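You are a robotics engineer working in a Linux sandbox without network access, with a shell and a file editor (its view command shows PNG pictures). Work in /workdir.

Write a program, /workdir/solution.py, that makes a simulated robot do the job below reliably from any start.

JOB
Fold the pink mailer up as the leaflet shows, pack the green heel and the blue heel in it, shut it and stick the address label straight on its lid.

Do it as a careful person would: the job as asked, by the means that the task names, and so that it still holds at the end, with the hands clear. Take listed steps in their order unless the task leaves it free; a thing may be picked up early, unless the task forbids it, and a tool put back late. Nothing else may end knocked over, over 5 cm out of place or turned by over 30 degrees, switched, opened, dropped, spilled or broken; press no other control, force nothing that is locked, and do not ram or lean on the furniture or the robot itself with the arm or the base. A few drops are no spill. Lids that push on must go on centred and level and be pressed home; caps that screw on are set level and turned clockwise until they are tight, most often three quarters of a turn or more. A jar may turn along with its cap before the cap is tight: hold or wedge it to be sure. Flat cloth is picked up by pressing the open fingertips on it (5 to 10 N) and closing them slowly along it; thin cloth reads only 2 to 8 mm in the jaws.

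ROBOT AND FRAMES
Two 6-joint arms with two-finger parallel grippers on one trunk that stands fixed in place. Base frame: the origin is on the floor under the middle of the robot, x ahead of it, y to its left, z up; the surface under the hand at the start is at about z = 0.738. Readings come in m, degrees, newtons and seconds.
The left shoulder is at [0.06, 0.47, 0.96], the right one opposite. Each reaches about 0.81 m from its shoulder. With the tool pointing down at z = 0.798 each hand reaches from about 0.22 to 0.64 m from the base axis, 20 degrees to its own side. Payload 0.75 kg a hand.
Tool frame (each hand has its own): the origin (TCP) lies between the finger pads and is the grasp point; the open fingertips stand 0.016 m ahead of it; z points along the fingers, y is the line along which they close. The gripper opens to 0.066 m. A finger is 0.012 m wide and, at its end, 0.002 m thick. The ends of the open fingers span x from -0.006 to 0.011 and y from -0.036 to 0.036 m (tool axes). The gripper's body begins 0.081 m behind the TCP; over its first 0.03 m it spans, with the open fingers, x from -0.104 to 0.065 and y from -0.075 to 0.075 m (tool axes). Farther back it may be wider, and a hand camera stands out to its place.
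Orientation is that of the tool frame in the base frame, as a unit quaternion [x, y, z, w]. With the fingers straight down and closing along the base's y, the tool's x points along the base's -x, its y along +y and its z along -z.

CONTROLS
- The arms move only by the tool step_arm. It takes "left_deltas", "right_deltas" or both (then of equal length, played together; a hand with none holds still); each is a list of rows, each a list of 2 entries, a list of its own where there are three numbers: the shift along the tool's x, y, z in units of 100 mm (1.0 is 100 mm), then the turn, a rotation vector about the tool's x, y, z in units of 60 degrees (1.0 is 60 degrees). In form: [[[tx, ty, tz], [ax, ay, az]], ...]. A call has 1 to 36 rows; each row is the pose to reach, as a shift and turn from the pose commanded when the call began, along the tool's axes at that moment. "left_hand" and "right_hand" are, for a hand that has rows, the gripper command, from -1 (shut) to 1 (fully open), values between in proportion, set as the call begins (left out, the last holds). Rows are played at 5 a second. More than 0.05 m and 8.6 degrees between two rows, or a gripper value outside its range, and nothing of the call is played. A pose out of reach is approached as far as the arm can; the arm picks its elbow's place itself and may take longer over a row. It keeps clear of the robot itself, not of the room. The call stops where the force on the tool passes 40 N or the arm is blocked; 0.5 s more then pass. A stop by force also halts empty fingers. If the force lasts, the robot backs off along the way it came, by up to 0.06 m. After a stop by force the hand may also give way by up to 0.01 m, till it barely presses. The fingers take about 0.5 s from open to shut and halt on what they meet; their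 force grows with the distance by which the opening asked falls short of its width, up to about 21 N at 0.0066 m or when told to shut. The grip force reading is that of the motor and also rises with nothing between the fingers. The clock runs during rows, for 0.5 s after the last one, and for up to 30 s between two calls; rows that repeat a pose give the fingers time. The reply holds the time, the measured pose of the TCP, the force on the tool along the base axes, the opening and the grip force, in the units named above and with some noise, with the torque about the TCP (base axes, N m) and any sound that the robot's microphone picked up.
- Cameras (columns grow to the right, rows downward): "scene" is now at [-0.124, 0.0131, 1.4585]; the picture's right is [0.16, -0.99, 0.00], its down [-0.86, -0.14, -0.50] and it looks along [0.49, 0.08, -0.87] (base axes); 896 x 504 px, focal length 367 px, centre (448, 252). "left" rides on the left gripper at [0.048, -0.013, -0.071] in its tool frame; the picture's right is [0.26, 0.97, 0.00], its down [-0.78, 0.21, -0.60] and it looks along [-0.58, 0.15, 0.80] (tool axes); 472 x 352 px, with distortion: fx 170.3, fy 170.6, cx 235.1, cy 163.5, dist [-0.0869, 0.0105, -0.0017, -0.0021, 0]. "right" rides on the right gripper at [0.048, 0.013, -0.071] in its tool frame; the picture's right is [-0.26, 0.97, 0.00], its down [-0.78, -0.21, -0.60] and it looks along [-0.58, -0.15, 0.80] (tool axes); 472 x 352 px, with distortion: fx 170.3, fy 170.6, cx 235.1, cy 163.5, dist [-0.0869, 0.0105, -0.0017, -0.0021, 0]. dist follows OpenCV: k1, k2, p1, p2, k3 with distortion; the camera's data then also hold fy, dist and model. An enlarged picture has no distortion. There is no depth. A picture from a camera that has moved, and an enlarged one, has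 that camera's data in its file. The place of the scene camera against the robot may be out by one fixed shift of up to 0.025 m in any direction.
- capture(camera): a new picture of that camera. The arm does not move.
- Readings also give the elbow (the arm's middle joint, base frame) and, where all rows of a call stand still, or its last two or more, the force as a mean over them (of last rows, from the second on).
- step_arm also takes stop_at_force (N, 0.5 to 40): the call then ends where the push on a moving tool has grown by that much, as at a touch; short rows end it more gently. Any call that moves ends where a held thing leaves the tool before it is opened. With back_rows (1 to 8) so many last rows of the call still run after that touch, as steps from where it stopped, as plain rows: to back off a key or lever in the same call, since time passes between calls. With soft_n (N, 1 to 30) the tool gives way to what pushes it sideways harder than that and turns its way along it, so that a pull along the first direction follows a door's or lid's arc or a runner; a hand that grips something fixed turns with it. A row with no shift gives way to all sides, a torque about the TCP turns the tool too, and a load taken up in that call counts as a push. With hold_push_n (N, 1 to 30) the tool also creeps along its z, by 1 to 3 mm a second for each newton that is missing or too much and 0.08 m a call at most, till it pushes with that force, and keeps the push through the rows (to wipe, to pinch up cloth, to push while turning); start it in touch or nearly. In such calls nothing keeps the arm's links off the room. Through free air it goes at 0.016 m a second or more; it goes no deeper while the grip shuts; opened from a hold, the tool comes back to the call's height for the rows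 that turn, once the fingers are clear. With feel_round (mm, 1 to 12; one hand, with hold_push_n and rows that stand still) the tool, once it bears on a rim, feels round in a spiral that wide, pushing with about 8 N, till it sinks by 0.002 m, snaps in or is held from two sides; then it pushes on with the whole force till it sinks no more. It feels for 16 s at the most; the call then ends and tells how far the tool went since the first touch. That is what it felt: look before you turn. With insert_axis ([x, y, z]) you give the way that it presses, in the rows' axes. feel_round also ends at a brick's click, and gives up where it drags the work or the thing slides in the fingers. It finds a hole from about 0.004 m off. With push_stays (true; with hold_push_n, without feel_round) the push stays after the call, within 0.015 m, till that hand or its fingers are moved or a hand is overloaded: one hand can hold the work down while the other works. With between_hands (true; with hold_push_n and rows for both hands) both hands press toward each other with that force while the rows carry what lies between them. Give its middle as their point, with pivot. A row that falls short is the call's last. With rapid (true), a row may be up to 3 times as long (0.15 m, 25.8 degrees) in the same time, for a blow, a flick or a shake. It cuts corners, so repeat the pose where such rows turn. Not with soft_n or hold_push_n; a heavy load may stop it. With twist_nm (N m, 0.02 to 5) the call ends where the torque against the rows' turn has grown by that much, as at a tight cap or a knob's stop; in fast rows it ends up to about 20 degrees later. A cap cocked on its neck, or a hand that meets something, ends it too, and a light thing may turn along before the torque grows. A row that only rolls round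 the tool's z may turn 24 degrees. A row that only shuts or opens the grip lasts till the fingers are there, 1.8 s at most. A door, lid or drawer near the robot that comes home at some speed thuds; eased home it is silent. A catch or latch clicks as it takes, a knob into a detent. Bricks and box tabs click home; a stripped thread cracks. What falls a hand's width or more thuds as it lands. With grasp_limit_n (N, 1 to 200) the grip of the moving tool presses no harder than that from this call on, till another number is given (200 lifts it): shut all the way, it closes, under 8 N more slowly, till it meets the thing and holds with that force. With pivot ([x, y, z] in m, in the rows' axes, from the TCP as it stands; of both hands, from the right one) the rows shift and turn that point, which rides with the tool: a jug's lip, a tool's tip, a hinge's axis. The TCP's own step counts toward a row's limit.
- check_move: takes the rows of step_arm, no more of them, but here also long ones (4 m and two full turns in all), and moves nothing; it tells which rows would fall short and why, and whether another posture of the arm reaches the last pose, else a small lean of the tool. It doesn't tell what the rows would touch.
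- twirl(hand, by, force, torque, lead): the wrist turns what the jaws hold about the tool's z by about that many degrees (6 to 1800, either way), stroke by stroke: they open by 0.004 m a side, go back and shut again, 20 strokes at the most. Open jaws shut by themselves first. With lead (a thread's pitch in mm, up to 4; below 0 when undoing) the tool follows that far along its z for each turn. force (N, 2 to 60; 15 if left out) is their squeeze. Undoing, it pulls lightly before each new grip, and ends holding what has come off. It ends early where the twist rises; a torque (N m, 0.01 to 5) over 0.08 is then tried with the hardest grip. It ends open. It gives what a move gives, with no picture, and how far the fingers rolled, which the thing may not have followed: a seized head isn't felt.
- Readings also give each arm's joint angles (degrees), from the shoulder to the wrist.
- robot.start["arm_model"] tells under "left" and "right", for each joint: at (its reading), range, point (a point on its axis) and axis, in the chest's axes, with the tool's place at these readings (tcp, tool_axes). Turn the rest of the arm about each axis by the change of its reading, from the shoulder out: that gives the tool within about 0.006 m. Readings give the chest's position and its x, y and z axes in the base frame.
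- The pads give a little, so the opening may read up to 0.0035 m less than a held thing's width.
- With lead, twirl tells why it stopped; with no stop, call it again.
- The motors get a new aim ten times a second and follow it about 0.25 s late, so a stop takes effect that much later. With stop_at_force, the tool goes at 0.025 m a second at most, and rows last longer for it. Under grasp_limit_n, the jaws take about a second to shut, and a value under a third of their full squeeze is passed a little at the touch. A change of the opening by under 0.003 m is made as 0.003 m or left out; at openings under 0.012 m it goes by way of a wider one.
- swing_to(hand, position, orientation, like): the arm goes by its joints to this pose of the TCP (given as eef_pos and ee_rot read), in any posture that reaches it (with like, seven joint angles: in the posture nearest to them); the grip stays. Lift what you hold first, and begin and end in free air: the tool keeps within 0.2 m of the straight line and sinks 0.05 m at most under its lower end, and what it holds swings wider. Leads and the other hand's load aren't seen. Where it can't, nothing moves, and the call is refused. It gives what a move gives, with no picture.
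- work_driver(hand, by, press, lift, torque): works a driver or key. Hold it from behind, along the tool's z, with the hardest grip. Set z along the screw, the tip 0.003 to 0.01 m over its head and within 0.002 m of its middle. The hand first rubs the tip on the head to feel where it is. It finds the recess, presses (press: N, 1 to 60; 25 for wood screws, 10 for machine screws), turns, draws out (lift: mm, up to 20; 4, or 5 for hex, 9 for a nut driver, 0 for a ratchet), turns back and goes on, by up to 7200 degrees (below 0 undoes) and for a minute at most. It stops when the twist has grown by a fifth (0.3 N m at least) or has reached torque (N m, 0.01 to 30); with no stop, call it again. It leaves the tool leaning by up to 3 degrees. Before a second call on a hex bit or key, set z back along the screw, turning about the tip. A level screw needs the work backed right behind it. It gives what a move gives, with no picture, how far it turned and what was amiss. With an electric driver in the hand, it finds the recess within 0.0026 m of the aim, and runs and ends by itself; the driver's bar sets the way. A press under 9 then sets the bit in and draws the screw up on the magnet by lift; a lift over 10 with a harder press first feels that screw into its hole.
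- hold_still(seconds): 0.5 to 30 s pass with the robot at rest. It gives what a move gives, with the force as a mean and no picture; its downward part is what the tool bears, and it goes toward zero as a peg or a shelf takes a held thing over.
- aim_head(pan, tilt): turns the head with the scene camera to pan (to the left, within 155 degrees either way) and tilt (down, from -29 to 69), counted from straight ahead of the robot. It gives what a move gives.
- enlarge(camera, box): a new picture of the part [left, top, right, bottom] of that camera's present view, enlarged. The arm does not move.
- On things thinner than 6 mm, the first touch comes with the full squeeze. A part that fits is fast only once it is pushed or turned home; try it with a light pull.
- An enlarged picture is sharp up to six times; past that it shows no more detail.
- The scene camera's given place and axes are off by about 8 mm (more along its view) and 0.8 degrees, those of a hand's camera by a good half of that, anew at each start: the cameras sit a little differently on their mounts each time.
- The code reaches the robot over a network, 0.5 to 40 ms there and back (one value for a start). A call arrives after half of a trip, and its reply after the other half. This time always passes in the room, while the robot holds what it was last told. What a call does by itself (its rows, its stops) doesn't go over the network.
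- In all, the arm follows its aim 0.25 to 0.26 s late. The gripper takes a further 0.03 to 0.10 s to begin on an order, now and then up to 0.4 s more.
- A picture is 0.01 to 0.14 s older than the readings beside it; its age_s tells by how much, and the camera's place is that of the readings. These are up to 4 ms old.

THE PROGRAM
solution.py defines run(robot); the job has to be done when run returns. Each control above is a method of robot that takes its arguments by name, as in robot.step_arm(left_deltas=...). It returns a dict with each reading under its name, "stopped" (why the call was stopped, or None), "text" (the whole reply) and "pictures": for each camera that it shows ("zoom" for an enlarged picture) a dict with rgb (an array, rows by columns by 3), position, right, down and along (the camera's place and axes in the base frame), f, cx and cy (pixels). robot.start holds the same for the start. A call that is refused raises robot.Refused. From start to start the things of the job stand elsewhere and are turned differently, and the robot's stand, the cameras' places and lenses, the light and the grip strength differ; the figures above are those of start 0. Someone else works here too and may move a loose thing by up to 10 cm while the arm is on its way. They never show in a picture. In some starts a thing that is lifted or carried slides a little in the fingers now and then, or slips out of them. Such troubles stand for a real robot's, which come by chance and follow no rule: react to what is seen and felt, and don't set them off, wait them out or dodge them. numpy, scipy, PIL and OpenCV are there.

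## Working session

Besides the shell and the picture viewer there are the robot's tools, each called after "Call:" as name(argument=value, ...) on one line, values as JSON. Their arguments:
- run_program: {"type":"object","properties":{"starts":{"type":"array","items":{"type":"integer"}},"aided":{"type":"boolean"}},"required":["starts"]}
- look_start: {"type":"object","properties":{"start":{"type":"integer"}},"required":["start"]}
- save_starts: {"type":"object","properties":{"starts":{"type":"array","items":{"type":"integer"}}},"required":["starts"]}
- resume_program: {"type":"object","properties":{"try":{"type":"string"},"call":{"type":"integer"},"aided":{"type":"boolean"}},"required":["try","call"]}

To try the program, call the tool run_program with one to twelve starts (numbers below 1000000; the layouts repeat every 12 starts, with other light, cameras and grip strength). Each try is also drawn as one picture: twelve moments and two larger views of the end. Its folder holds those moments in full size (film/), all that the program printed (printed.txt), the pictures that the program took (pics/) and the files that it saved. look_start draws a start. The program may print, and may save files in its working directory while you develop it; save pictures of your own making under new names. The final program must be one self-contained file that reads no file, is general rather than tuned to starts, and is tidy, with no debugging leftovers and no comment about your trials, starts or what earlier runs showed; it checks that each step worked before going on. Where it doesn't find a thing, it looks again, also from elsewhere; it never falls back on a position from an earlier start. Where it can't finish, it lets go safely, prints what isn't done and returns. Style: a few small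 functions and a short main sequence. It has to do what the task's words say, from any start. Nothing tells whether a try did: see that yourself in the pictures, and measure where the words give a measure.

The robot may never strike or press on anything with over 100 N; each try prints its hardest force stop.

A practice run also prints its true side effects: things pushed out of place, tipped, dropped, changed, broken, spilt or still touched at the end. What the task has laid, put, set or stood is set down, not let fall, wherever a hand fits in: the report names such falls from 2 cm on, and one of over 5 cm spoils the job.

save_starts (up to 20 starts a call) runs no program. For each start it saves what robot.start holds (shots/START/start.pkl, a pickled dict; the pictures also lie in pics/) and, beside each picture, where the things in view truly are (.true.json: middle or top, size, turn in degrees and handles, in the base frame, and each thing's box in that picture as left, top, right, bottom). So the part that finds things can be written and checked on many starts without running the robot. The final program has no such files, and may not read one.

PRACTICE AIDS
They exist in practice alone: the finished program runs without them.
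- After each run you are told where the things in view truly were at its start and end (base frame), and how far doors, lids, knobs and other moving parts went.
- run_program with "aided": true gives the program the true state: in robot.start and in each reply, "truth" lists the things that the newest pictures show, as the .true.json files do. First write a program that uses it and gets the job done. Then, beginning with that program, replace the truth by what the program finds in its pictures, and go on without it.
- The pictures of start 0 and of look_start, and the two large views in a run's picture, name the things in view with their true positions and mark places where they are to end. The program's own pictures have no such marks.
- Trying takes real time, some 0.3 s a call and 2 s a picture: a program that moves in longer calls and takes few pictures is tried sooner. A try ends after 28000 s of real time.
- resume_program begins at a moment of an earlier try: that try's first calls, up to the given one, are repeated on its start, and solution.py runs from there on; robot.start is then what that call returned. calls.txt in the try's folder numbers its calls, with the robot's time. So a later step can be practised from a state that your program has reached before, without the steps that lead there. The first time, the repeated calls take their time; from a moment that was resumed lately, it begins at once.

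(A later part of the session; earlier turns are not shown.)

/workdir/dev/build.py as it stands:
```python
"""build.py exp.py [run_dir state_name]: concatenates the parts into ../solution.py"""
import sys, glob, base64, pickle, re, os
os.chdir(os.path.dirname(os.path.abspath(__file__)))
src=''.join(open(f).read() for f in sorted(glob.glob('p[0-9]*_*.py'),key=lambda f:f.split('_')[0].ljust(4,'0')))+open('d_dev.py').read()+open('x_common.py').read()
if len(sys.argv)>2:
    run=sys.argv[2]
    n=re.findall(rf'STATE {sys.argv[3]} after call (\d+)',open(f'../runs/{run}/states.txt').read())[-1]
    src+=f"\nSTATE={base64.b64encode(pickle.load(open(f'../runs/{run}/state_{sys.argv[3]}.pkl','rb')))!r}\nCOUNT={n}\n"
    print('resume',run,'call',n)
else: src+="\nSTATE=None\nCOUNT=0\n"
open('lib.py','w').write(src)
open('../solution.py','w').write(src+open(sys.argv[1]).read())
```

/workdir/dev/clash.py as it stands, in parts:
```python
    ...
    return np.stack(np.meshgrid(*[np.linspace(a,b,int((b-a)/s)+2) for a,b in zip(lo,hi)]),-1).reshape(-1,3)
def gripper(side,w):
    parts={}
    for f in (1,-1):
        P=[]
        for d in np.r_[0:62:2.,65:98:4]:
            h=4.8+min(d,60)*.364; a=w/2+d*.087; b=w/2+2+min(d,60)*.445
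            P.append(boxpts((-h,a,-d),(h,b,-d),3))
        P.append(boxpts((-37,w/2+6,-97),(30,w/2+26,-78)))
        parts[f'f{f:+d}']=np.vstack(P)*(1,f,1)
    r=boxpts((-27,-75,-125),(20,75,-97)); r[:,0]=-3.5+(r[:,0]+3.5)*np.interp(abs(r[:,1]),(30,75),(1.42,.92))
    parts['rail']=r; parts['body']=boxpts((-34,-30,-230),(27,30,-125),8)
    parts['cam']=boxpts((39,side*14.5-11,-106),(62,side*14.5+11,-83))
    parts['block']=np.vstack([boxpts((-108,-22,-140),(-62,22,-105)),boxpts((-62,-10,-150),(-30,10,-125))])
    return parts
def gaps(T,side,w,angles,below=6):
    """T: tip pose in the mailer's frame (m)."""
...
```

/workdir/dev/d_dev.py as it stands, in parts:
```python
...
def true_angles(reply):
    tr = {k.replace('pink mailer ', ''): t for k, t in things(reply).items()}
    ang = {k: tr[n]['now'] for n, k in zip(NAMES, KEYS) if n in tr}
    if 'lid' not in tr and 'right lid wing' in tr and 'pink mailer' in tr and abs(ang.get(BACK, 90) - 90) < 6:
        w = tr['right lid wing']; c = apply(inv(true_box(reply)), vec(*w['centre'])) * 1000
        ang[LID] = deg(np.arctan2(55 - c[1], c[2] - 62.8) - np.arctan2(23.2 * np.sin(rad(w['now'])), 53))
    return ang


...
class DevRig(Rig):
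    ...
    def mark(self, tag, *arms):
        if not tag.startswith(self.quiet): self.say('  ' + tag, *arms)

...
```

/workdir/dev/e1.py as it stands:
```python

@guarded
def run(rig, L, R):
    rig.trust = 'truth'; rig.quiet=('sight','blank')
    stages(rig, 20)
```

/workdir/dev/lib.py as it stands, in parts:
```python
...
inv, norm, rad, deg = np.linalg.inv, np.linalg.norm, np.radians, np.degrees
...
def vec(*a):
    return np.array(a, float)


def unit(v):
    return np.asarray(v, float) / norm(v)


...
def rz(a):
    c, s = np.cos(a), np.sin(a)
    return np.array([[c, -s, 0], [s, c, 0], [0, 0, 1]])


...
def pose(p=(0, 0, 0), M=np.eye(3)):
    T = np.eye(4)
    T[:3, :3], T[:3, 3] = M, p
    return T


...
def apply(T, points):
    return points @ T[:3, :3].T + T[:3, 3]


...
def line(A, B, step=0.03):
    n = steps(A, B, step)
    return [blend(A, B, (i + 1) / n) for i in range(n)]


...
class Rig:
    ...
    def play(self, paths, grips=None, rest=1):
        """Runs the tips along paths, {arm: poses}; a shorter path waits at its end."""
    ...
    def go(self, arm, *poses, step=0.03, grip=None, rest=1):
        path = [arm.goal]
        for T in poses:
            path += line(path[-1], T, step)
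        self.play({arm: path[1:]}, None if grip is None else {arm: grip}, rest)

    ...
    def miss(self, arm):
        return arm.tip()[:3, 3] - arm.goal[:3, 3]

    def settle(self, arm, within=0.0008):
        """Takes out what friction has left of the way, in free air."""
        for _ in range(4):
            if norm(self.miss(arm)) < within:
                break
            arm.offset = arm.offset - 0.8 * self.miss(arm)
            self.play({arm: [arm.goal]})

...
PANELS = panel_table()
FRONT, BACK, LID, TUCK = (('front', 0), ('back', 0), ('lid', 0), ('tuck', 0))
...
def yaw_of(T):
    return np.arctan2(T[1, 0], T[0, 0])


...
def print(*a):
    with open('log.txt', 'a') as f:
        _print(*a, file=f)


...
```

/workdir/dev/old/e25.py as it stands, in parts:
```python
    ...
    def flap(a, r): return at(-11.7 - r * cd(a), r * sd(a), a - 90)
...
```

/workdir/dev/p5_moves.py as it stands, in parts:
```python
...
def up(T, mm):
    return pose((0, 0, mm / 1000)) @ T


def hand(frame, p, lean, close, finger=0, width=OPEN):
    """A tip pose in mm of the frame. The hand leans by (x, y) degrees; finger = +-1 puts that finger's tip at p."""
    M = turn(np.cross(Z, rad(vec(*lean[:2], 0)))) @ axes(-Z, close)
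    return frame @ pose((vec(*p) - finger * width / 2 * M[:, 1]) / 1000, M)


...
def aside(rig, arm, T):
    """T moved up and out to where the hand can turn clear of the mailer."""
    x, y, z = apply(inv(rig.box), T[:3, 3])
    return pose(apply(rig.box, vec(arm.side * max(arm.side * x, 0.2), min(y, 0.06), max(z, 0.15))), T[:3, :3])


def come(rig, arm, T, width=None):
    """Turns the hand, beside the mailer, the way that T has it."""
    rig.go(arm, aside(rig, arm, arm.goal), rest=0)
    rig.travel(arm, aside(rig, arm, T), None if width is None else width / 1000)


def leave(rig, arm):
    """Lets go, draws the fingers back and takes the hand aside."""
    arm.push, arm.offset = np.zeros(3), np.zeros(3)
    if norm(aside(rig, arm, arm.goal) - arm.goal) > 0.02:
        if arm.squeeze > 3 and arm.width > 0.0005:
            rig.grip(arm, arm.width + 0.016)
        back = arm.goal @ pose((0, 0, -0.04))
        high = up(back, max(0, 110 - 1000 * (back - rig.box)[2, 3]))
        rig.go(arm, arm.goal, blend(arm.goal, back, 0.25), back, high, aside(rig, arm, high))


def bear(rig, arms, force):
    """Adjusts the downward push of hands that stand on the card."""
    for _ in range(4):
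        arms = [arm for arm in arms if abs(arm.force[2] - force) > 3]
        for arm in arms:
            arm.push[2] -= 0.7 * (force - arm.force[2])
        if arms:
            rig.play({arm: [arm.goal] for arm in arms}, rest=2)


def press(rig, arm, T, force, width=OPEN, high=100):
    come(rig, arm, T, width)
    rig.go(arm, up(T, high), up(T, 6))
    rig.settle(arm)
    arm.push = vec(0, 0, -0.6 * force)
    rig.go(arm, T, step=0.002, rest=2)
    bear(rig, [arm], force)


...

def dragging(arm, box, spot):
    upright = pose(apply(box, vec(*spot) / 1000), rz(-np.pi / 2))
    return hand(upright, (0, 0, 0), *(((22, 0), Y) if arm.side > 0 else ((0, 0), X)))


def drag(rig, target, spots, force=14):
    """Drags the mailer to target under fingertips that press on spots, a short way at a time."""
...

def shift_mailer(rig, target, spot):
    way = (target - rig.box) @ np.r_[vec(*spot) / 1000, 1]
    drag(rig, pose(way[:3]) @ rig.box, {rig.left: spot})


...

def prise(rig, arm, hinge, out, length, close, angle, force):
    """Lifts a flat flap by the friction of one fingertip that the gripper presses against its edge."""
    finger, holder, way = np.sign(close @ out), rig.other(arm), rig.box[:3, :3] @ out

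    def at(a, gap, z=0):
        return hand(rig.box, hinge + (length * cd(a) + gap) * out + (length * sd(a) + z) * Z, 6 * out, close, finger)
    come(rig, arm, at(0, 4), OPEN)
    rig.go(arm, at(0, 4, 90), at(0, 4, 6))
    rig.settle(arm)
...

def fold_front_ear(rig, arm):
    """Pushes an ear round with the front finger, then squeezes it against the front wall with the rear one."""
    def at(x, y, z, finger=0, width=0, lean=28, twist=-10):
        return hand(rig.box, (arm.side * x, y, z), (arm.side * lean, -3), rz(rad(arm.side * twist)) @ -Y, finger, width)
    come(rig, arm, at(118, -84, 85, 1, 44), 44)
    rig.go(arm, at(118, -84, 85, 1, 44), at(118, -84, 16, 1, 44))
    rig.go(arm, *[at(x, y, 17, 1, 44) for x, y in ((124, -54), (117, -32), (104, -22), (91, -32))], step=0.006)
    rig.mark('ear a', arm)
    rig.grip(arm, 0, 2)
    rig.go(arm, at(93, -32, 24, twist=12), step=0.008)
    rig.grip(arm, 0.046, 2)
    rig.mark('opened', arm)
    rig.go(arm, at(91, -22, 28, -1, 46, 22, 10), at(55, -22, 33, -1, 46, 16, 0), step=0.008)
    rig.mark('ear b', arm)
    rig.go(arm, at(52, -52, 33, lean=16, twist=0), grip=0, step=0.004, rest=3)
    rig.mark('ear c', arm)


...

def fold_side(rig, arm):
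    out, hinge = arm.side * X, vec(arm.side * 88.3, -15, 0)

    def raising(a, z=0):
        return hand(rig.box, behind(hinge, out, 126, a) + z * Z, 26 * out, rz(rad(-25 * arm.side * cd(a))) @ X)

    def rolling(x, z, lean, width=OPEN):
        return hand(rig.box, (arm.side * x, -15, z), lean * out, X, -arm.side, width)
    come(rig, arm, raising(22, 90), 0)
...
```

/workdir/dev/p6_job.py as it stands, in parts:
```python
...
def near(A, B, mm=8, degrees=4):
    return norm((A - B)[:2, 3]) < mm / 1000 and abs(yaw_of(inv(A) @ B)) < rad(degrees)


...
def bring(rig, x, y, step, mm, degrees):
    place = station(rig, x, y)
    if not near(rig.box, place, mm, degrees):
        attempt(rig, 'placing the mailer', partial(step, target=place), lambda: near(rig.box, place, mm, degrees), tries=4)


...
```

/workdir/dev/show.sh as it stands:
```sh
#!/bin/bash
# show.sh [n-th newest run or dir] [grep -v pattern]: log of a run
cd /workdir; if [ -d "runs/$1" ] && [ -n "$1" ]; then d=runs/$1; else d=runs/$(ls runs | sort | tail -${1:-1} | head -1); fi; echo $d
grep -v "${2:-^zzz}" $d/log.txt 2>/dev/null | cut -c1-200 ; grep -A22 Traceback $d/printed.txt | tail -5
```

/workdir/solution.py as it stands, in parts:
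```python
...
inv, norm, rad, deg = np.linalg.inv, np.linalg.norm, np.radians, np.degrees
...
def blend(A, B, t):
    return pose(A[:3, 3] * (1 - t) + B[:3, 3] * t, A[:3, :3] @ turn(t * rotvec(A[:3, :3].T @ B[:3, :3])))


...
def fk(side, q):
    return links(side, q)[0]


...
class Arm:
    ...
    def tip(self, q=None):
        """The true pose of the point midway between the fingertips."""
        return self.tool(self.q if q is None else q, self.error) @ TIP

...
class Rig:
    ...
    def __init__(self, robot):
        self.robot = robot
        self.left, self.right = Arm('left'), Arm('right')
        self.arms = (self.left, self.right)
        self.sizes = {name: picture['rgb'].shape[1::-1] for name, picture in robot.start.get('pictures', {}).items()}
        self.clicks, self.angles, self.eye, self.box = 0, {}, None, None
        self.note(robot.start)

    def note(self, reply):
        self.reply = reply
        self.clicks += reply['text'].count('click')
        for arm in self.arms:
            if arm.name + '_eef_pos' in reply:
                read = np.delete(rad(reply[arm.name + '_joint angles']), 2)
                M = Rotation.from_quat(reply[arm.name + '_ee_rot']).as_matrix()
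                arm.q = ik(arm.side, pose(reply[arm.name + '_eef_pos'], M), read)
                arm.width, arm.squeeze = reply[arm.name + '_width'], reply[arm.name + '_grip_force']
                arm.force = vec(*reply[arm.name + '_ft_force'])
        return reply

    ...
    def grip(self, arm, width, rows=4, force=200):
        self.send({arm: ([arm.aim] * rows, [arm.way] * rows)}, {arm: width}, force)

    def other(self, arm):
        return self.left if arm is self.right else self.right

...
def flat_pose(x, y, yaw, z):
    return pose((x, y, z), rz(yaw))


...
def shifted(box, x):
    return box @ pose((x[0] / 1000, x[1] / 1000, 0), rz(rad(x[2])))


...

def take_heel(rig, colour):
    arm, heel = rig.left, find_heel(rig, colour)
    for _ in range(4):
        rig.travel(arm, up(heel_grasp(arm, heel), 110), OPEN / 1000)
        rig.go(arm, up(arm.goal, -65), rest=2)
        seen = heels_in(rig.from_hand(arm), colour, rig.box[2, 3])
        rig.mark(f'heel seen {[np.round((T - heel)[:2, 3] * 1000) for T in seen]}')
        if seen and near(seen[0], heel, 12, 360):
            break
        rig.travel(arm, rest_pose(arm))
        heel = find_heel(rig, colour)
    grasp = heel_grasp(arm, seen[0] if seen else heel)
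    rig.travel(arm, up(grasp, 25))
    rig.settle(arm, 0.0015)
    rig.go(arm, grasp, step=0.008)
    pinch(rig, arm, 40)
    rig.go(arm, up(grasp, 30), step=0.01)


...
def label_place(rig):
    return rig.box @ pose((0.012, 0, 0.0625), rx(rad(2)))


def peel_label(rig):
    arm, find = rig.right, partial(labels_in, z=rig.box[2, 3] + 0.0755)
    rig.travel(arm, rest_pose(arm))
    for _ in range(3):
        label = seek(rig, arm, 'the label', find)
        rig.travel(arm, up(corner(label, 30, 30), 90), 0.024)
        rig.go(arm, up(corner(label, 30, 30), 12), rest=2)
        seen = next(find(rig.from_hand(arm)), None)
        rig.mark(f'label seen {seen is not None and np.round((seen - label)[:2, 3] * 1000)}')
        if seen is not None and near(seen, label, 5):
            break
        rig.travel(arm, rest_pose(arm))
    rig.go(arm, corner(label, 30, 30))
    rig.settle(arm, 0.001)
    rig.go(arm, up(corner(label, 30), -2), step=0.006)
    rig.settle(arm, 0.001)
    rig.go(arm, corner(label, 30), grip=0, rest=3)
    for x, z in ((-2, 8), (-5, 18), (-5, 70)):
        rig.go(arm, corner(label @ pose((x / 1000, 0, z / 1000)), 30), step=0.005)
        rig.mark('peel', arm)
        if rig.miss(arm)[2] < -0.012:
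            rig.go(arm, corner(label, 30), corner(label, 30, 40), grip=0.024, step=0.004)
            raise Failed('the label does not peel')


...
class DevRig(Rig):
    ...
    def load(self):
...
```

View /workdir/runs/079_start0/film.png

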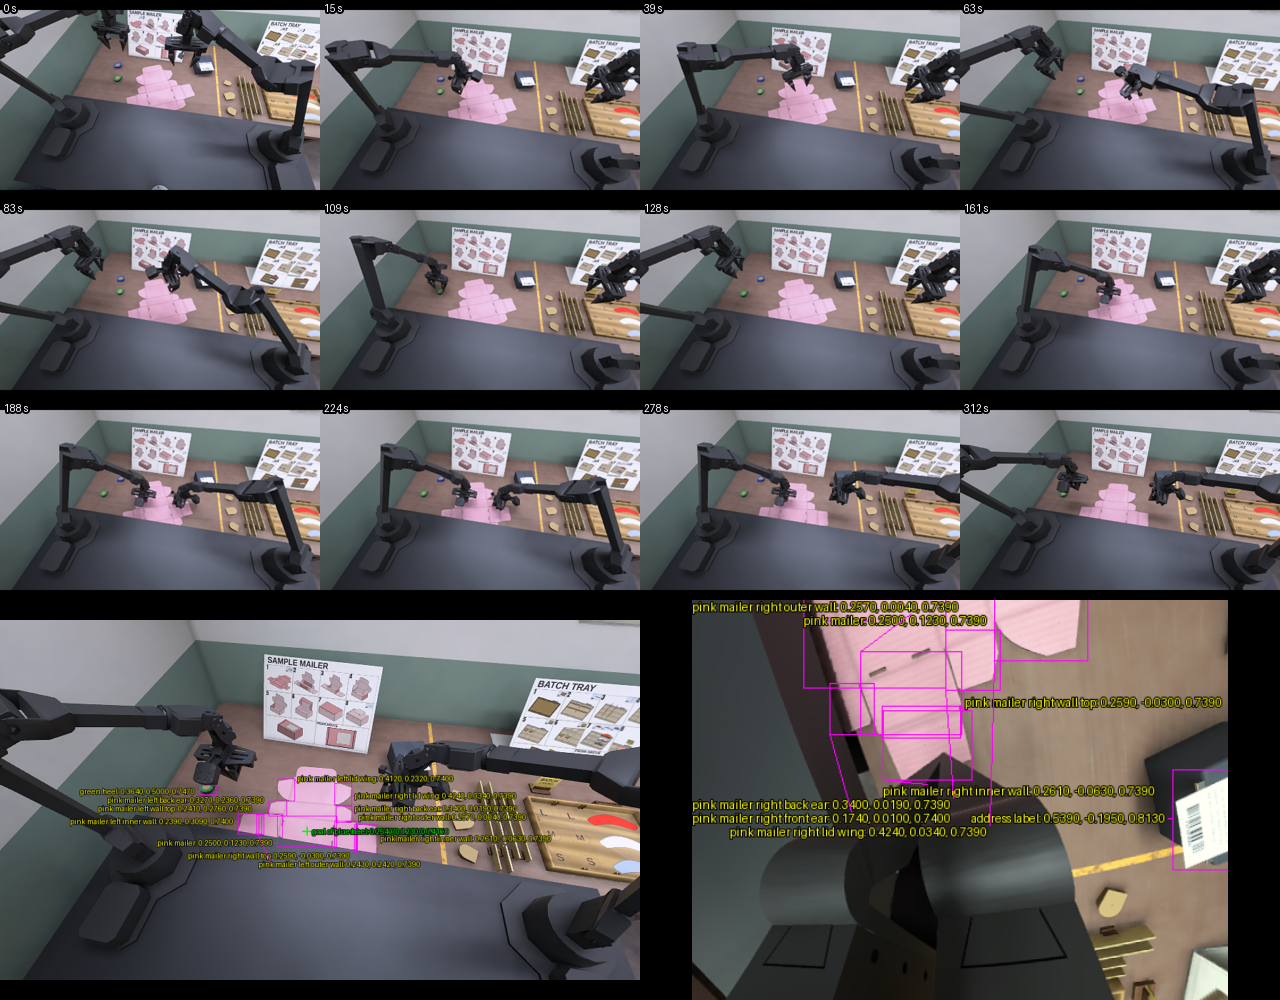

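```bash
cd /workdir/dev; python3 - <<'EOF'
from lib import *
from builtins import print
from scipy.optimize import minimize
P=[];W=[]
for n,(_,_,_,C) in PANELS.items():
    a=cv2.contourArea(np.float32(C[:,:2])); lo,hi=C[:,:2].min(0),C[:,:2].max(0)
    for x in (lo[0],hi[0]):
        for y in (lo[1],hi[1]): P.append((x,y)); W.append(a/4)
P=np.array(P);W=np.array(W); print(W@P/W.sum())
for p,n in (((-72,238),(1,0)),((-128,180),(1,0)),((-190,50),(0,-1))):
    p=vec(*p); 
    def f(c):
        r=p-c; return W@norm(P-c,axis=1)/norm(r)
    print(p,minimize(f,vec(0,60)-(p-(0,60))*.5,method='Nelder-Mead').x)
EOF
```

```text
[-0.  54.2]
[-72. 238.] [ 85. -54.]
[-128.  180.] [ 88.3 -54. ]
[-190.   50.] [119.4  56. ]
```

```bash
cd /workdir/dev; python3 - <<'EOF'
s=open('p5_moves.py').read()
a=s.index('def dragging('); b=s.index('def prise(')
s=s[:a]+'''def drag(rig, target, spot):
    """Drags the mailer under the left fingertips, a short way at a time, till the spot is where the target has it."""
    arm, T, force = rig.left, hand(rig.box, spot, (0, 0), rig.box[1, :3] * -1), 15
    way = (target - rig.box)[:3] @ vec(*spot, 1000) / 1000
    press(rig, arm, T, force, high=70)
    arm.push[:2] = 0.45 * force * unit(way[:2])
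    for leg in line(T, pose(way) @ T):
        rig.go(arm, leg, step=0.008, rest=0)
        rig.mark('leg', arm)
        bear(rig, arm, force)
    rig.box = pose(way) @ rig.box


def swivel(rig, angle):
    """Turns the flat blank by pushing on a side edge of its tuck flap."""
    arm, side, pivot = rig.left, np.sign(angle), pose((0, -0.06, 0))

    def at(share, gap=0):
        box = rig.box @ pivot @ pose(M=rz(share * angle)) @ inv(pivot)
        return hand(pose(apply(box, vec(side * (76 + gap), 238, 0) / 1000)), (0, 0, 1), (-8, 14) if side > 0 else (0, 0), -Y)
    come(rig, arm, at(0, 7), 0)
    rig.go(arm, up(at(0, 7), 60), up(at(0, 7), 5))
    rig.go(arm, at(0, 7), step=0.003)
    rig.settle(arm, 0.001)
    for share in np.linspace(0, 1, int(abs(angle) / rad(10)) + 2)[1:]:
        rig.go(arm, at(share), step=0.006)
        rig.mark('swivel', arm)
        arm.offset[2] -= 0.7 * rig.miss(arm)[2]
    rig.box = rig.box @ pivot @ pose(M=rz(angle)) @ inv(pivot)


def place_blank(rig, target):
    angle = yaw_of(inv(rig.box) @ target)
    roomy = pose((0, 0.06 * abs(angle), 0)) @ target
    if abs(angle) > rad(3) and norm((roomy - rig.box) @ vec(0, 0.07, 0, 1)) < 0.025:
        swivel(rig, angle)
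    else:
        drag(rig, roomy, (0, 70, 3.5))


'''+s[b:]
a=s.index('def bear('); b=s.index('def press(')
s=s[:a]+'''def bear(rig, arm, force):
    """Adjusts the downward push of a hand that stands on the card."""
    for _ in range(4):
        if abs(arm.force[2] - force) > 3:
            arm.push[2] -= 0.7 * (force - arm.force[2])
            rig.play({arm: [arm.goal]}, rest=2)


'''+s[b:]
s=s.replace('bear(rig, [arm], force)','bear(rig, arm, force)')
open('p5_moves.py','w').write(s)
s=open('p6_job.py').read()
s=s.replace('shift_mailer','drag').replace("lambda: near(rig.box, place, mm, degrees), tries=4","lambda: near(rig.box, place, mm, degrees), tries=9")
open('p6_job.py','w').write(s)
s=open('d_dev.py').read()
s=s.replace("abs(ang.get(BACK, 90) - 90) < 6","tr['right lid wing']['now'] > 30")
open('d_dev.py','w').write(s)
EOF
python3 build.py e1.py 079_start0 2
```

```text
resume 079_start0 call 95
```

Call:
resume_program(try="079_start0", call=95, aided=true)

```text
start 0: the program ran to its end; ended at 308 s after 108 calls; force stops 0; side effects: none; picture: runs/080_start0/film.png
truly, at the start (base frame, m): pink mailer middle [0.304, 0.075, 0.739], turned -66.0 degrees; green heel middle [0.401, 0.393, 0.747], turned 170.0 degrees; pink mailer inside top [0.308, 0.076, 0.741], turned -66.0 degrees; blue heel middle [0.52, 0.429, 0.747], turned -83.0 degrees; address label middle [0.539, -0.195, 0.813], turned -77.0 degrees; pink mailer right front ear middle [0.272, -0.058, 0.739], turned to -0.0 degrees (shut 90.0, open 0.0); pink mailer left lid wing middle [0.418, 0.233, 0.739], turned to 0.0 degrees (shut 90.0, open 0.0); pink mailer left back ear middle [0.336, 0.208, 0.739], turned to 0.0 degrees (shut 90.0, open 0.0); pink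 mailer right outer wall middle [0.352, -0.034, 0.739], turned to -0.0 degrees (shut 90.0, open 0.0); pink mailer front wall middle [0.227, 0.041, 0.739], turned to 0.0 degrees (shut 90.0, open 0.0); pink mailer right wall top middle [0.366, -0.065, 0.739], turned to 0.0 degrees (shut 90.0, open 0.0); pink mailer right inner wall middle [0.38, -0.096, 0.739], turned to 0.0 degrees (shut 90.0, open 0.0); pink mailer left inner wall middle [0.229, 0.245, 0.739], turned to 0.0 degrees (shut 90.0, open 0.0); pink mailer left wall top middle [0.243, 0.214, 0.739], turned to 0.0 degrees (shut 90.0, open 0.0); pink mailer left outer wall middle [0.256, 0.184, 0.739], turned to -0.0 degrees (shut 90.0, open 0.0); pink mailer right back ear middle [0.424, 0.009, 0.739], turned to 0.0 degrees (shut 90.0, open 0.0)
truly, at the end (base frame, m): pink mailer middle [0.254, 0.115, 0.739], turned -86.0 degrees; green heel middle [0.364, 0.5, 0.747], turned -179.0 degrees; pink mailer inside top [0.258, 0.115, 0.741], turned -86.0 degrees; blue heel middle [0.52, 0.429, 0.747], turned -83.0 degrees; address label middle [0.539, -0.195, 0.813], turned -77.0 degrees; pink mailer left inner wall middle [0.242, 0.301, 0.739], turned to -0.0 degrees (shut 90.0, open 0.0); pink mailer left wall top middle [0.244, 0.268, 0.739], turned to 0.0 degrees (shut 90.0, open 0.0); pink mailer left back ear middle [0.33, 0.229, 0.739], turned to 0.1 degrees (shut 90.0, open 0.0); pink mailer left outer wall middle [0.246, 0.234, 0.739], turned to 0.0 degrees (shut 90.0, open 0.0); pink mailer left lid wing middle [0.415, 0.226, 0.739], turned to 0.0 degrees (shut 90.0, open 0.0); pink mailer left front ear middle [0.164, 0.218, 0.739], turned to 0.0 degrees (shut 90.0, open 0.0); pink mailer back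 wall middle [0.339, 0.121, 0.739], turned to -0.0 degrees (shut 90.0, open 0.0); pink mailer lid middle [0.421, 0.126, 0.739], turned to 0.0 degrees (shut 90.0, open 0.0); long divider middle [0.38, -0.431, 0.755], turned 1.0 degrees; medium bare heel middle [0.265, -0.357, 0.747], turned 71.0 degrees; long divider middle [0.381, -0.461, 0.755], turned 1.0 degrees
truly, parts that move: pink mailer right front ear turns from 90 (shut) to 0 (open) degrees: -0 at the start, -0 to -0 on the way, -0 at the end; pink mailer left lid wing turns from 90 (shut) to 0 (open) degrees: 0 at the start, 0 to 0 on the way, 0 at the end; pink mailer left back ear turns from 90 (shut) to 0 (open) degrees: 0 at the start, 0 to 0.1 on the way, 0.1 at the end; pink mailer right outer wall turns from 90 (shut) to 0 (open) degrees: -0 at the start, -0 to -0 on the way, 0 at the end; pink mailer front wall turns from 90 (shut) to 0 (open) degrees: 0 at the start, 0 to 0 on the way, -0 at the end; pink mailer right wall top turns from 90 (shut) to 0 (open) degrees: 0 at the start, 0 to 0 on the way, 0 at the end; pink mailer right inner wall turns from 90 (shut) to 0 (open) degrees: 0 at the start, 0 to 0 on the way, 0 at the end; pink mailer left inner wall turns from 90 (shut) to 0 (open) degrees: 0 at the start, 0 to 0 on the way, -0 at the end
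```

```bash
cd /workdir; dev/show.sh
```

```text
runs/080_start0
   ~ box moved -19.2 -6.8 -0.3 call 102 l(-26,61,3)
  leg | l (-26,61,3) m(-3,0,-1) F(7,2,4) w65.9 g0.0 |  | off -18.2 -6.9 0.0
   ~ box moved -18.8 -7.9 0.1 call 107 l(-48,52,3)
  leg | l (-48,52,3) m(-2,0,-1) F(8,3,15) w65.9 g0.2 |  | off -38.3 -15.3 0.2
   ~ box moved -22.9 -8.7 -0.1 call 108 l(-72,43,3)
  leg | l (-72,43,3) m(-4,-1,-1) F(10,3,11) w65.9 g0.2 |  | off -61.2 -24.1 0.1
 look s1 0s cover 0.66 moved 5.5 2.0 -0.0 err -0.4 0.4 -0.0 
  swivel | l (-34,247,3) m(1,2,2) F(-6,-4,3) w0.0 g16.6 |  | off 0.7 0.3 -0.7
   ~ box moved 5.6 1.5 -2.4 call 122 l(9,250,3)
  swivel | l (9,250,3) m(1,3,2) F(-6,-5,3) w0.0 g16.7 |  | off 6.3 1.7 -3.1
   ~ box moved 9.8 0.6 -3.7 call 123 l(51,247,3)
  swivel | l (51,247,3) m(1,3,2) F(-7,-4,4) w0.0 g16.4 |  | off 16.2 1.8 -6.8
 look s2 0s cover 0.70 moved -10.5 2.1 17.0 err -0.4 0.5 0.1 
  swivel | l (-30,247,3) m(1,1,2) F(-7,-4,3) w0.0 g16.2 |  | off 2.2 0.2 -1.1
   ~ box moved 8.2 1.8 -3.6 call 134 l(14,251,3)
  swivel | l (14,251,3) m(0,4,2) F(-9,-4,3) w0.0 g16.9 |  | off 10.4 1.8 -4.7
 look s3 0s cover 0.72 moved -8.9 1.9 12.2 err -0.4 0.8 0.1 
   ~ box moved -17.3 -5.8 -0.0 call 146 l(-20,63,3)
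  leg | l (-20,63,3) m(-3,-1,-1) F(8,3,7) w65.9 g0.1 |  | off -15.6 -4.9 0.2
   ~ box moved -14.3 -5.1 0.0 call 151 l(-36,56,3)
  leg | l (-36,56,3) m(-4,-1,-1) F(11,4,13) w65.9 g0.3 |  | off -31.7 -10.6 0.4
 look s4 0s cover 0.66 moved 1.0 2.0 0.5 err 0.4 0.4 0.2 
  swivel | l (-41,246,3) m(2,1,2) F(-6,-5,2) w0.0 g15.2 |  | off 1.8 0.3 -1.1
   ~ box moved 4.3 1.1 -2.6 call 160 l(-9,250,3)
  swivel | l (-9,250,3) m(1,3,2) F(-7,-5,4) w0.0 g15.7 |  | off 6.1 1.3 -3.7
 look s5 0s cover 0.67 moved -7.7 1.1 8.8 err -0.5 0.3 -0.0 
  swivel | l (-29,246,3) m(0,0,2) F(-5,-6,1) w0.0 g15.5 |  | off 1.5 -0.0 -1.2
 look s6 0s cover 0.67 moved -7.5 -0.1 8.0 err 0.2 0.3 0.4 
  swivel | l (-34,246,4) m(2,1,3) F(-4,-4,0) w0.0 g15.5 |  | off 0.1 0.0 0.0
 look s7 0s cover 0.68 moved -8.4 -0.6 7.7 err -0.5 0.0 0.1 
   ~ box moved 3.8 0.4 -2.3 call 191 l(-35,246,3)
  swivel | l (-35,246,3) m(1,1,2) F(-6,-6,3) w0.0 g16.0 |  | off 3.8 0.4 -2.3
 look s8 0s cover 0.68 moved -4.5 0.4 5.5 err -0.1 0.1 0.2 
  swivel | l (-49,246,3) m(0,2,2) F(-6,-6,4) w0.0 g15.7 |  | off 2.1 0.5 -1.4
 look s9 0s cover 0.68 moved -3.5 0.5 4.0 err -0.1 0.2 0.2 
FAILED placing the mailer
  failed s10 | l (-193,71,149) m(0,-2,-1) F(4,4,-1) w0.0 g15.8 | r (520,14,263) m(3,0,0) F(-1,5,1) w65.9 g0.0 |  | off -0.0 0.0 0.0
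```

```bash
cd /workdir/dev; python3 - <<'EOF'
s=open('p5_moves.py').read()
a=s.index("        return hand(pose(apply(box, vec(side * (76"); b=s.index('    rig.box = rig.box @ pivot')
s=s[:a]+'''        return hand(pose(apply(box, vec(side * (76 + gap), 238, 0) / 1000)), (0, 0, 0), (-8, 14) if side > 0 else (0, -3), -Y)
    come(rig, arm, at(0, 7), 0)
    rig.go(arm, up(at(0, 7), 60), up(at(0, 7), 5))
    arm.push = -4 * Z
    rig.go(arm, at(0, 7), step=0.003)
    rig.mark('landed', arm)
    arm.push[1] = 3 * side
    for share in np.linspace(0, 1, int(abs(angle) / rad(10)) + 2)[1:]:
        rig.go(arm, at(share), step=0.008)
        rig.mark('swivel', arm)
'''+s[b:]
open('p5_moves.py','w').write(s)
EOF
python3 build.py e1.py 079_start0 2
```

```text
resume 079_start0 call 95
```

Call:
resume_program(try="079_start0", call=95, aided=true)

```text
start 0: the program ran to its end; ended at 383 s after 152 calls; force stops 0; side effects: none; picture: runs/081_start0/film.png
truly, at the start (base frame, m): pink mailer middle [0.304, 0.075, 0.739], turned -66.0 degrees; green heel middle [0.401, 0.393, 0.747], turned 170.0 degrees; pink mailer inside top [0.308, 0.076, 0.741], turned -66.0 degrees; blue heel middle [0.52, 0.429, 0.747], turned -83.0 degrees; address label middle [0.539, -0.195, 0.813], turned -77.0 degrees; pink mailer right front ear middle [0.272, -0.058, 0.739], turned to -0.0 degrees (shut 90.0, open 0.0); pink mailer left lid wing middle [0.418, 0.233, 0.739], turned to 0.0 degrees (shut 90.0, open 0.0); pink mailer left back ear middle [0.336, 0.208, 0.739], turned to 0.0 degrees (shut 90.0, open 0.0); pink mailer right outer wall middle [0.352, -0.034, 0.739], turned to -0.0 degrees (shut 90.0, open 0.0); pink mailer front wall middle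 [0.227, 0.041, 0.739], turned to 0.0 degrees (shut 90.0, open 0.0); pink mailer right wall top middle [0.366, -0.065, 0.739], turned to 0.0 degrees (shut 90.0, open 0.0); pink mailer right inner wall middle [0.38, -0.096, 0.739], turned to 0.0 degrees (shut 90.0, open 0.0); pink mailer left inner wall middle [0.229, 0.245, 0.739], turned to 0.0 degrees (shut 90.0, open 0.0); pink mailer left wall top middle [0.243, 0.214, 0.739], turned to 0.0 degrees (shut 90.0, open 0.0); pink mailer left outer wall middle [0.256, 0.184, 0.739], turned to -0.0 degrees (shut 90.0, open 0.0); pink mailer right back ear middle [0.424, 0.009, 0.739], turned to 0.0 degrees (shut 90.0, open 0.0)
truly, at the end (base frame, m): pink mailer middle [0.242, 0.099, 0.739], turned -88.0 degrees; green heel middle [0.364, 0.5, 0.747], turned -179.0 degrees; pink mailer inside top [0.246, 0.099, 0.741], turned -88.0 degrees; blue heel middle [0.52, 0.429, 0.747], turned -83.0 degrees; address label middle [0.539, -0.195, 0.813], turned -77.0 degrees; pink mailer right inner wall middle [0.25, -0.087, 0.739], turned to 0.1 degrees (shut 90.0, open 0.0); pink mailer right wall top middle [0.248, -0.054, 0.739], turned to -0.0 degrees (shut 90.0, open 0.0); pink mailer right outer wall middle [0.247, -0.02, 0.739], turned to 0.0 degrees (shut 90.0, open 0.0); pink mailer left inner wall middle [0.234, 0.285, 0.739], turned to -0.0 degrees (shut 90.0, open 0.0); pink mailer left wall top middle [0.235, 0.252, 0.739], turned to 0.0 degrees (shut 90.0, open 0.0); pink mailer right back ear middle [0.329, -0.006, 0.74], turned to 0.7 degrees (shut 90.0, open 0.0); pink mailer right front ear middle [0.163, -0.013, 0.74], turned to 0.7 degrees (shut 90.0, open 0.0); pink mailer left outer wall middle [0.237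, 0.218, 0.739], turned to -0.0 degrees (shut 90.0, open 0.0); pink mailer left back ear middle [0.32, 0.211, 0.739], turned to 0.0 degrees (shut 90.0, open 0.0); pink mailer right lid wing middle [0.414, 0.006, 0.739], turned to 0.1 degrees (shut 90.0, open 0.0); pink mailer left lid wing middle [0.405, 0.205, 0.739], turned to 0.0 degrees (shut 90.0, open 0.0)
truly, parts that move: pink mailer right front ear turns from 90 (shut) to 0 (open) degrees: -0 at the start, -0 to 0.8 on the way, 0.7 at the end; pink mailer left lid wing turns from 90 (shut) to 0 (open) degrees: 0 at the start, 0 to 0 on the way, 0 at the end; pink mailer left back ear turns from 90 (shut) to 0 (open) degrees: 0 at the start, 0 to 0 on the way, 0 at the end; pink mailer right outer wall turns from 90 (shut) to 0 (open) degrees: -0 at the start, -0.1 to 0.5 on the way, 0 at the end; pink mailer front wall turns from 90 (shut) to 0 (open) degrees: 0 at the start, 0 to 0 on the way, -0 at the end; pink mailer right wall top turns from 90 (shut) to 0 (open) degrees: 0 at the start, -0.3 to 0.8 on the way, -0 at the end; pink mailer right inner wall turns from 90 (shut) to 0 (open) degrees: 0 at the start, 0 to 0.3 on the way, 0.1 at the end; pink mailer left inner wall turns from 90 (shut) to 0 (open) degrees: 0 at the start, 0 to 0 on the way, -0 at the end
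```

```bash
cd /workdir; dev/show.sh
```

```text
runs/081_start0
   ~ box moved -18.8 -8.0 -0.1 call 106 l(-27,60,3)
  leg | l (-27,60,3) m(-4,-1,0) F(9,3,4) w65.9 g0.1 |  | off -18.7 -8.0 0.0
   ~ box moved -20.6 -8.7 -0.2 call 110 l(-50,50,3)
  leg | l (-50,50,3) m(-4,-2,-1) F(9,4,11) w65.9 g0.0 |  | off -40.6 -17.2 -0.2
   ~ box moved -20.7 -7.4 -0.0 call 113 l(-73,43,3)
  leg | l (-73,43,3) m(-5,-1,-1) F(10,4,12) w65.9 g0.1 |  | off -62.7 -25.1 -0.3
 look s1 0s cover 0.65 moved 4.5 1.5 -0.3 err -0.1 0.6 0.1 
  landed | l (-87,236,0) m(-4,-2,0) F(-5,-5,7) w0.0 g16.9 |  | off 0.0 -0.0 0.0
   ~ box moved 9.8 -2.5 -8.3 call 121 l(-32,243,0)
  swivel | l (-32,243,0) m(3,-3,0) F(-6,-4,3) w0.0 g16.6 |  | off 9.8 -2.5 -8.3
   ~ box moved 9.4 -0.8 -7.2 call 122 l(10,245,0)
  swivel | l (10,245,0) m(3,-3,0) F(-7,-4,3) w0.0 g16.7 |  | off 19.0 -4.7 -15.4
   ~ box moved 8.2 -1.1 -7.4 call 123 l(51,241,1)
  swivel | l (51,241,1) m(3,-3,1) F(-8,-4,4) w0.0 g16.4 |  | off 26.6 -7.9 -22.9
 look s2 0s cover 0.70 moved 3.5 -1.5 0.5 err -0.3 0.1 0.1 
   ~ box moved -15.2 -4.0 0.3 call 131 l(-20,64,3)
  leg | l (-20,64,3) m(-3,-1,0) F(7,3,4) w65.9 g0.1 |  | off -14.6 -3.7 0.3
   ~ box moved -15.5 -5.8 0.2 call 136 l(-38,56,3)
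  leg | l (-38,56,3) m(-4,-2,-1) F(10,4,13) w65.9 g0.0 |  | off -32.0 -10.2 0.5
 look s3 0s cover 0.66 moved 2.0 1.5 0.5 err -0.2 0.3 0.0 
== 2 placing the mailer ok, call 138, t 210
  landed | l (42,248,5) m(2,3,2) F(-3,-3,2) w65.9 g0.1 |  | off -0.6 0.7 0.2
   ~ box moved 2.9 -4.7 2.1 call 161 l(37,253,11)
  edge | l (37,253,11) m(-3,10,8) F(7,27,-1) w35.5 g11.1 | r (45,126,6) m(0,-2,0) F(2,-14,24) w65.9 g0.5 | T10 | off 2.3 -4.0 2.2
  arc6 | l (36,253,18) m(-4,11,9) F(1,19,0) w30.4 g9.3 | T18 | off 2.4 -4.4 2.3
  arc12 | l (36,254,27) m(-4,13,12) F(6,23,3) w20.8 g7.7 | T28 | off 2.5 -4.5 2.4
  arc18 | l (55,225,29) m(15,-15,9) F(-1,-1,-1) w0.0 g0.1 | T12 | off 2.4 -3.7 2.4
 look s4 0s cover 0.65 moved 1.9 -2.6 2.2 err -0.2 0.4 0.1 T12
== 3 lifting the tuck flap ok, call 168, t 269
  pinch | l (51,227,31) m(1,0,0) F(2,0,2) w2.3 g21.2 | L5 T70 | off -2.6 2.3 -0.8
creasing the walls: the left hand cannot reach [0.2 0.1 0.9] [ 79.  13. 101. -14.  61. 172.]
   ~ box moved 12.5 -2.9 0.2 call 188 r(205,14,133)
 look s5 0s cover 0.67 moved 9.1 -0.5 -0.5 err -0.9 0.3 -0.1 F18 B0
== 4 creasing the walls ok, call 189, t 303
   ! right hand out of reach, approached as far as the arm can: row 1 (row 1: the arm would meet the robot's body; short by 0.007 m and 1.0 degrees)
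the back wall: a pose was out of reach
 look s6 0s cover 0.66 moved 1.4 0.9 0.2 err 0.4 1.1 0.2 B-0 lbe1 rbe-4/1
== 5 the back wall ok, call 200, t 315
   ! right hand out of reach, approached as far as the arm can: row 1 (row 1: the arm would meet the robot's body; short by 0.004 m and 1.0 degrees)
the left back ear: a pose was out of reach
 look s7 0s cover 0.66 moved 0.0 -0.5 -0.2 err -1.0 0.1 -0.0 B0 lbe1
   ! left hand out of reach, approached as far as the arm can: row 8 (row 8: the arm would meet the robot's body; short by 0.004 m and 2.0 degrees)
the left back ear: a pose was out of reach
   ~ box moved 9.5 -2.0 0.1 call 231 r(207,-2,130)
 look s8 0s cover 0.65 moved 8.0 -2.0 -0.0 err -0.8 -0.0 -0.1 B0 lbe2
   ! right hand out of reach, approached as far as the arm can: row 1 (row 1: the arm would meet the robot's body; short by 0.003 m and 0.0 degrees)
the left back ear: a pose was out of reach
   ~ box moved 6.9 -1.4 -0.1 call 245 r(206,-1,133)
 look s9 0s cover 0.65 moved 5.5 -1.0 -0.2 err -0.6 -0.2 -0.1 B0 lbe2
FAILED the left back ear
  failed s10 | l (-215,20,159) m(0,0,0) F(1,0,-6) w56.3 g0.1 | r (200,1,133) m(6,-2,-17) F(-6,3,-2) w65.9 g0.2 |  | off 0.0 0.0 0.0
```

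```bash
cd /workdir/dev; cat > dry.py <<'EOF'
"""dry.py [dx dy dyaw]: runs solution.py on a kinematic stand-in, to catch reach, clearance and coding errors."""
import sys, os, pickle, inspect, numpy as np, importlib.util
sys.path.insert(0,'/workdir/dev'); import clash
os.makedirs('/tmp/dry',exist_ok=True); os.chdir('/tmp/dry'); os.system('rm -f /tmp/dry/*')
spec=importlib.util.spec_from_file_location('sol','/workdir/solution.py'); S=importlib.util.module_from_spec(spec); sys.modules['sol']=S; spec.loader.exec_module(S)
OFF=[float(a) for a in sys.argv[1:4]] or [0,0,0]
worst={}
def stack(): 
    f=inspect.currentframe(); out=[]
    while f: out.append(f.f_code.co_name); f=f.f_back
    return [n for n in out if n not in ('stack','check','run','play','go','<module>','stages','attempt','press','hold','<lambda>')]
class Fake:
    Refused=KeyboardInterrupt
    start=pickle.load(open('/workdir/shots/3/start.pkl','rb'))
    rows=0
    def attach(self,rig): self.rig=rig
    def reply(self):
        r={'stopped':None,'text':''}
        for a in self.rig.arms:
            T=S.fk(a.side,a.aim); n=a.name
            r.update({n+'_eef_pos':T[:3,3],n+'_ee_rot':S.Rotation.from_matrix(T[:3,:3]).as_quat(),n+'_joint angles':np.insert(S.deg(a.aim),2,0),n+'_width':a.width,n+'_ft_force':-a.push*1.5,n+'_grip_force':getattr(a,'fg',0)})
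        return r
    def check(self,routes,grips):
        rig=self.rig; st=stack(); free=bool({'come','leave','travel'}&set(st))
        def note(a,what,g):
            k=(rig.stage,'<'.join(st[:3]),a.name[0],what); worst[k]=min(worst.get(k,99),g)
        def pts(a,i):
            r=routes.get(a,[a.aim]); T=a.tip(r[min(i,len(r)-1)]); w=1000*(grips or {}).get(a,a.width)
            return T,w,np.vstack([P[::3] for P in clash.gripper(a.side,w).values()])@T[:3,:3].T+T[:3,3]*1000
        from scipy.spatial import cKDTree
        for a,r in routes.items():
            for i in range(len(r)):
                if i and i<len(r)-1 and abs(r[i]-last).max()<.03: continue
                last=r[i]; T,w,P=pts(a,i); z=rig.box[2,3]*1000
                note(a,'plate',np.hypot(np.maximum(P[:,0]-175,0),np.maximum(P[:,2]-833,0)).min()-15)
                if 'peel_label' not in st: note(a,'feeder',np.max([380-P[:,0],P[:,1]+66,P[:,2]-z-77],0).min())
                note(a,'leaflet',np.max([575+.15*(P[:,2]-z)-P[:,0],P[:,2]-z-260],0).min())
                note(a,'hand',cKDTree(P).query(pts(rig.other(a),i)[2],distance_upper_bound=40)[0].min()-15)
                if free and ('leave' not in st or T[2,3]*1000-z>95):
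                    for s in clash.gaps(S.inv(rig.box)@T,a.side,w,rig.angles,10).split('; '):
                        if s and 'floor' not in s: note(a,s.split()[0],float(s.split()[1].split('@')[0]))
    def step_arm(self,**k):
        for a in self.rig.arms:
            if a.name+'_hand' in k:
                w=(k[a.name+'_hand']+1)*.033; st=stack()
                a.width=max(w,.045 if 'take_heel' in st else .05 if 'prise' in st else .0064 if 'fold_front_ear' in st else .009 if 'fold_side' in st else .0023 if 'pinch' in st else 0); a.fg=20*(w<a.width)
        self.rows+=3+max(len(v) for n,v in k.items() if 'deltas' in n); return self.reply()
    def __getattr__(self,k): return lambda **kw: self.reply()
    def enlarge(self,**k): return {'pictures':{'zoom':self.start['pictures']['scene']},'text':''}
f=Fake()
S.heels_in=lambda view,colour,table:[S.flat_pose(*{'green':(.36,.5),'blue':(.52,.43)}[colour],.3,table)]
S.labels_in=lambda view,z:iter([S.flat_pose(.43,-.19,-1.5,z)])
S.packed=lambda *a:True
S.label_on_lid=lambda rig,h=0:S.label_place(rig)
def track(self,view,box,angles,doubtful):
    return (S.shifted(box,OFF) if abs(S.yaw_of(box)+np.pi/2)<1e-6 else box),angles,1
S.DevRig.track=track
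try: S.run(f)
finally:
    print('s',f.rows/5); os.system("grep -v '^  \\|^==%s' log.txt"%('' if os.environ.get('J') else '\\|^#'))
    by={}
    for k,g in worst.items():
        if g<6: by.setdefault(k[:3],[]).append(f'{k[3]} {g:.0f}')
    for k,v in by.items(): print(*k,*v)
EOF
python3 - <<'EOF'
s=open('clash.py').read()
s=s.replace("def gripper(side,w):","import functools\ndef gripper(side,w): return gripper_(side,round(w))\n@functools.cache\ndef gripper_(side,w):")
open('clash.py','w').write(s)
s=open('p5_moves.py').read()
s=s.replace('''    arm.push, arm.offset = np.zeros(3), np.zeros(3)
    if norm(aside(rig, arm, arm.goal) - arm.goal) > 0.02:
        if arm.squeeze > 3 and arm.width > 0.0005:
            rig.grip(arm, arm.width + 0.016)
        back = arm.goal @ pose((0, 0, -0.04))
        high = up(back, max(0, 110 - 1000 * (back - rig.box)[2, 3]))
        rig.go(arm, arm.goal, blend(arm.goal, back, 0.25), back, high, aside(rig, arm, high))
''','''    free = up(arm.goal, 10 * (arm.push[2] < 0))
    arm.push, arm.offset = np.zeros(3), np.zeros(3)
    if norm(aside(rig, arm, arm.goal) - arm.goal) > 0.02:
        if arm.squeeze > 3 and arm.width > 0.0005:
            rig.grip(arm, arm.width + 0.016)
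        back = free @ pose((0, 0, -0.04))
        high = up(back, max(0, 110 - 1000 * (back - rig.box)[2, 3]))
        rig.go(arm, arm.goal, free, blend(free, back, 0.25), back, high, aside(rig, arm, high))
''')
open('p5_moves.py','w').write(s)
EOF
sed -i "s/rig.trust = 'truth'; //" e1.py
python3 build.py e1.py 081_start0 3; time python3 dry.py; grep -B3 -A12 "edge" ../runs/030*/log.txt | cut -c1-170 | head -30; grep -l "carry_tuck" old/e*.py; grep -h -B2 -A3 "carry_tuck" old/e*.py | cut -c1-220 | head -30
```

```text
resume 081_start0 call 138
creasing the walls: the left hand cannot reach [0.2 0.1 0.9] [ 80.  13. 104. -15.  59. 172.]
s 788.0
3 lift_tuck r feeder -18
3 prise<lift_tuck l hand -14
3 prise<lift_tuck r feeder -19 hand -14
3 leave l hand 1
3 leave r feeder -19
4 crack_walls r plate 2
4 leave r plate 2
5 hold_side<raise_back r plate -15
5 leave r plate -15
6 hold_side<turn_back_ear r plate -15
6 fold_back_ear<turn_back_ear l plate -15
6 leave r plate -15
7 hold_side<turn_back_ear l plate -15
7 fold_back_ear<turn_back_ear r plate -15
7 leave l plate -15
8 hold_side<raise_front l plate -15
8 flatten_front<raise_front r plate -15
8 press_crease<flatten_front<raise_front r plate -15
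8 leave l plate -15
8 leave r plate -15
9 hold_side<turn_front_ear l plate -15
9 fold_front_ear<turn_front_ear r plate -15
9 let_go<turn_front_ear r plate -15
9 leave l plate -15
9 leave r plate -15
10 hold_side<turn_front_ear r plate -15
10 fold_front_ear<turn_front_ear l plate -15
10 let_go<turn_front_ear l plate -15
10 leave l plate -15
10 leave r plate -15
11 grip_tray<shut_side l plate -15
11 carry_tray<start_side<shut_side l plate -15
11 start_side<shut_side r feeder -3
11 fold_side<shut_side r hand -7
11 seat_side<shut_side r hand 1
12 start_side<shut_side l hand 2
12 fold_side<shut_side l hand -13
12 seat_side<shut_side l hand 5
15 both<tuck_wings r plate 4
15 leave<tuck_wings r plate -10
15 leave<tuck_wings l plate -13
18 leave<stick_label r plate 6
look |  | off 5.2 13.0 -1.9
look |  | off -0.9 0.0 -0.0
landed | l (33,245,3) m(-2,0,-1) F(0,-1,1) w66.0 g0.0 |  | off 0.5 -0.0 0.1
edge | l (33,243,6) m(-2,0,2) F(5,16,-1) w64.6 g4.9 | r (46,127,6) m(0,-1,0) F(2,-1,28) w65.5 g0.2 | T2 | off 0.7 -0.2 0.2
arc10 | l (34,245,14) m(-1,3,1) F(2,14,-4) w58.0 g4.5 | T12 | off 0.7 -0.4 0.2
arc20 | l (45,231,30) m(10,-9,7) F(2,4,-2) w44.2 g0.1 | T5 | off 0.7 -0.4 0.2
arc50 | l (41,215,41) m(6,-9,-4) F(9,12,-3) w0.0 g4.3 | T5 | off 0.7 -0.4 0.2
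False
look | T5 | off 0.7 -0.4 0.2
   ! right hand out of reach, approached as far as the arm can: row 3 (row 3: the arm would meet the robot's body; short by 0.01 m and 0.0 degrees)
FAILED a pose was out of reach
failed | l (35,248,49) m(0,0,4) F(-4,-5,1) w65.8 g0.0 | r (78,-14,47) m(0,1,34) F(2,-1,2) w65.5 g0.1 | T5 | off -0.4 0.1 -0.0
old/e12.py
old/e14.py
def run(rig, L, R):
    z = rig.box[2, 3]; rig.quiet = ('leg', 'landed', 'carry')
    carry_tuck(rig, [(0, 5, 73), (0, 15, 66), (0, 30, 55), (0, 45, 42), (0, 62, 30), (0, 75, 20), (0, 90, 10), (0, 105, 0), (0, 120, -10), (0, 134, -20)])
    rig.shot('top', L, at=(0, 40, 60), w=130)
    carry_tuck(rig, [(0, 110, 5), (0, 90, 20), (0, 75, 30), (0, 64, 33)])
    lift_off(rig, R, 50); rig.locate()
    for _ in range(2):
        rig.box = flat_pose(0.36, 0.13, rad(-90), z) if _ == 0 else rig.box
        if _ == 0: carry_tuck(rig, [(0, 60, 33)])
        else: carry_tuck(rig, [(0, 64, 33)])
        rig.locate()
    rig.save('c')
    hold(rig, R, 60, -76, 28, 26, 24); rig.locate(); rig.save('d')
    rig.quiet = ()
    carry_tuck(rig, [(10, 62, 30), (20, 62, 25), (35, 62, 15), (52, 62, 5)])
    rig.shot('tip', L, at=(0, 0, 80), w=130); rig.quiet = ('carry',)
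    carry_tuck(rig, [(35, 62, 15), (20, 62, 25)])
    lift_off(rig, R, 50)
    carry_tuck(rig, [(10, 62, 30), (0, 62, 35)])
    rig.grip(L, 0.066); rig.go(L, up(L.goal, 50)); rig.locate(); rig.save('e')
    rig.go(R, pose((0, -.1, 0)) @ R.goal); hold(rig, R, 178, 0, 15, 24); rig.locate()
    flatten_back(rig); rig.locate(); rig.save('f')
--
    z = rig.box[2, 3]; rig.quiet = ('leg', 'landed', 'carry', 'press ', 'ear35', 'ear140')
    rig.box = flat_pose(0.36, 0.18, rad(-90), z)
    carry_tuck(rig, [(0, 60, 33)]); rig.locate('B')
    hold(rig, R, 60, -76, 28, 26, 24)
    carry_tuck(rig, [(10, 62, 30), (20, 62, 25), (35, 62, 15), (52, 62, 5), (35, 62, 15), (20, 62, 25)])
    lift_off(rig, R, 50)
    carry_tuck(rig, [(10, 62, 30), (0, 62, 35)])
real	1m0.303s
user	1m0.309s
sys	0m0.104s
```

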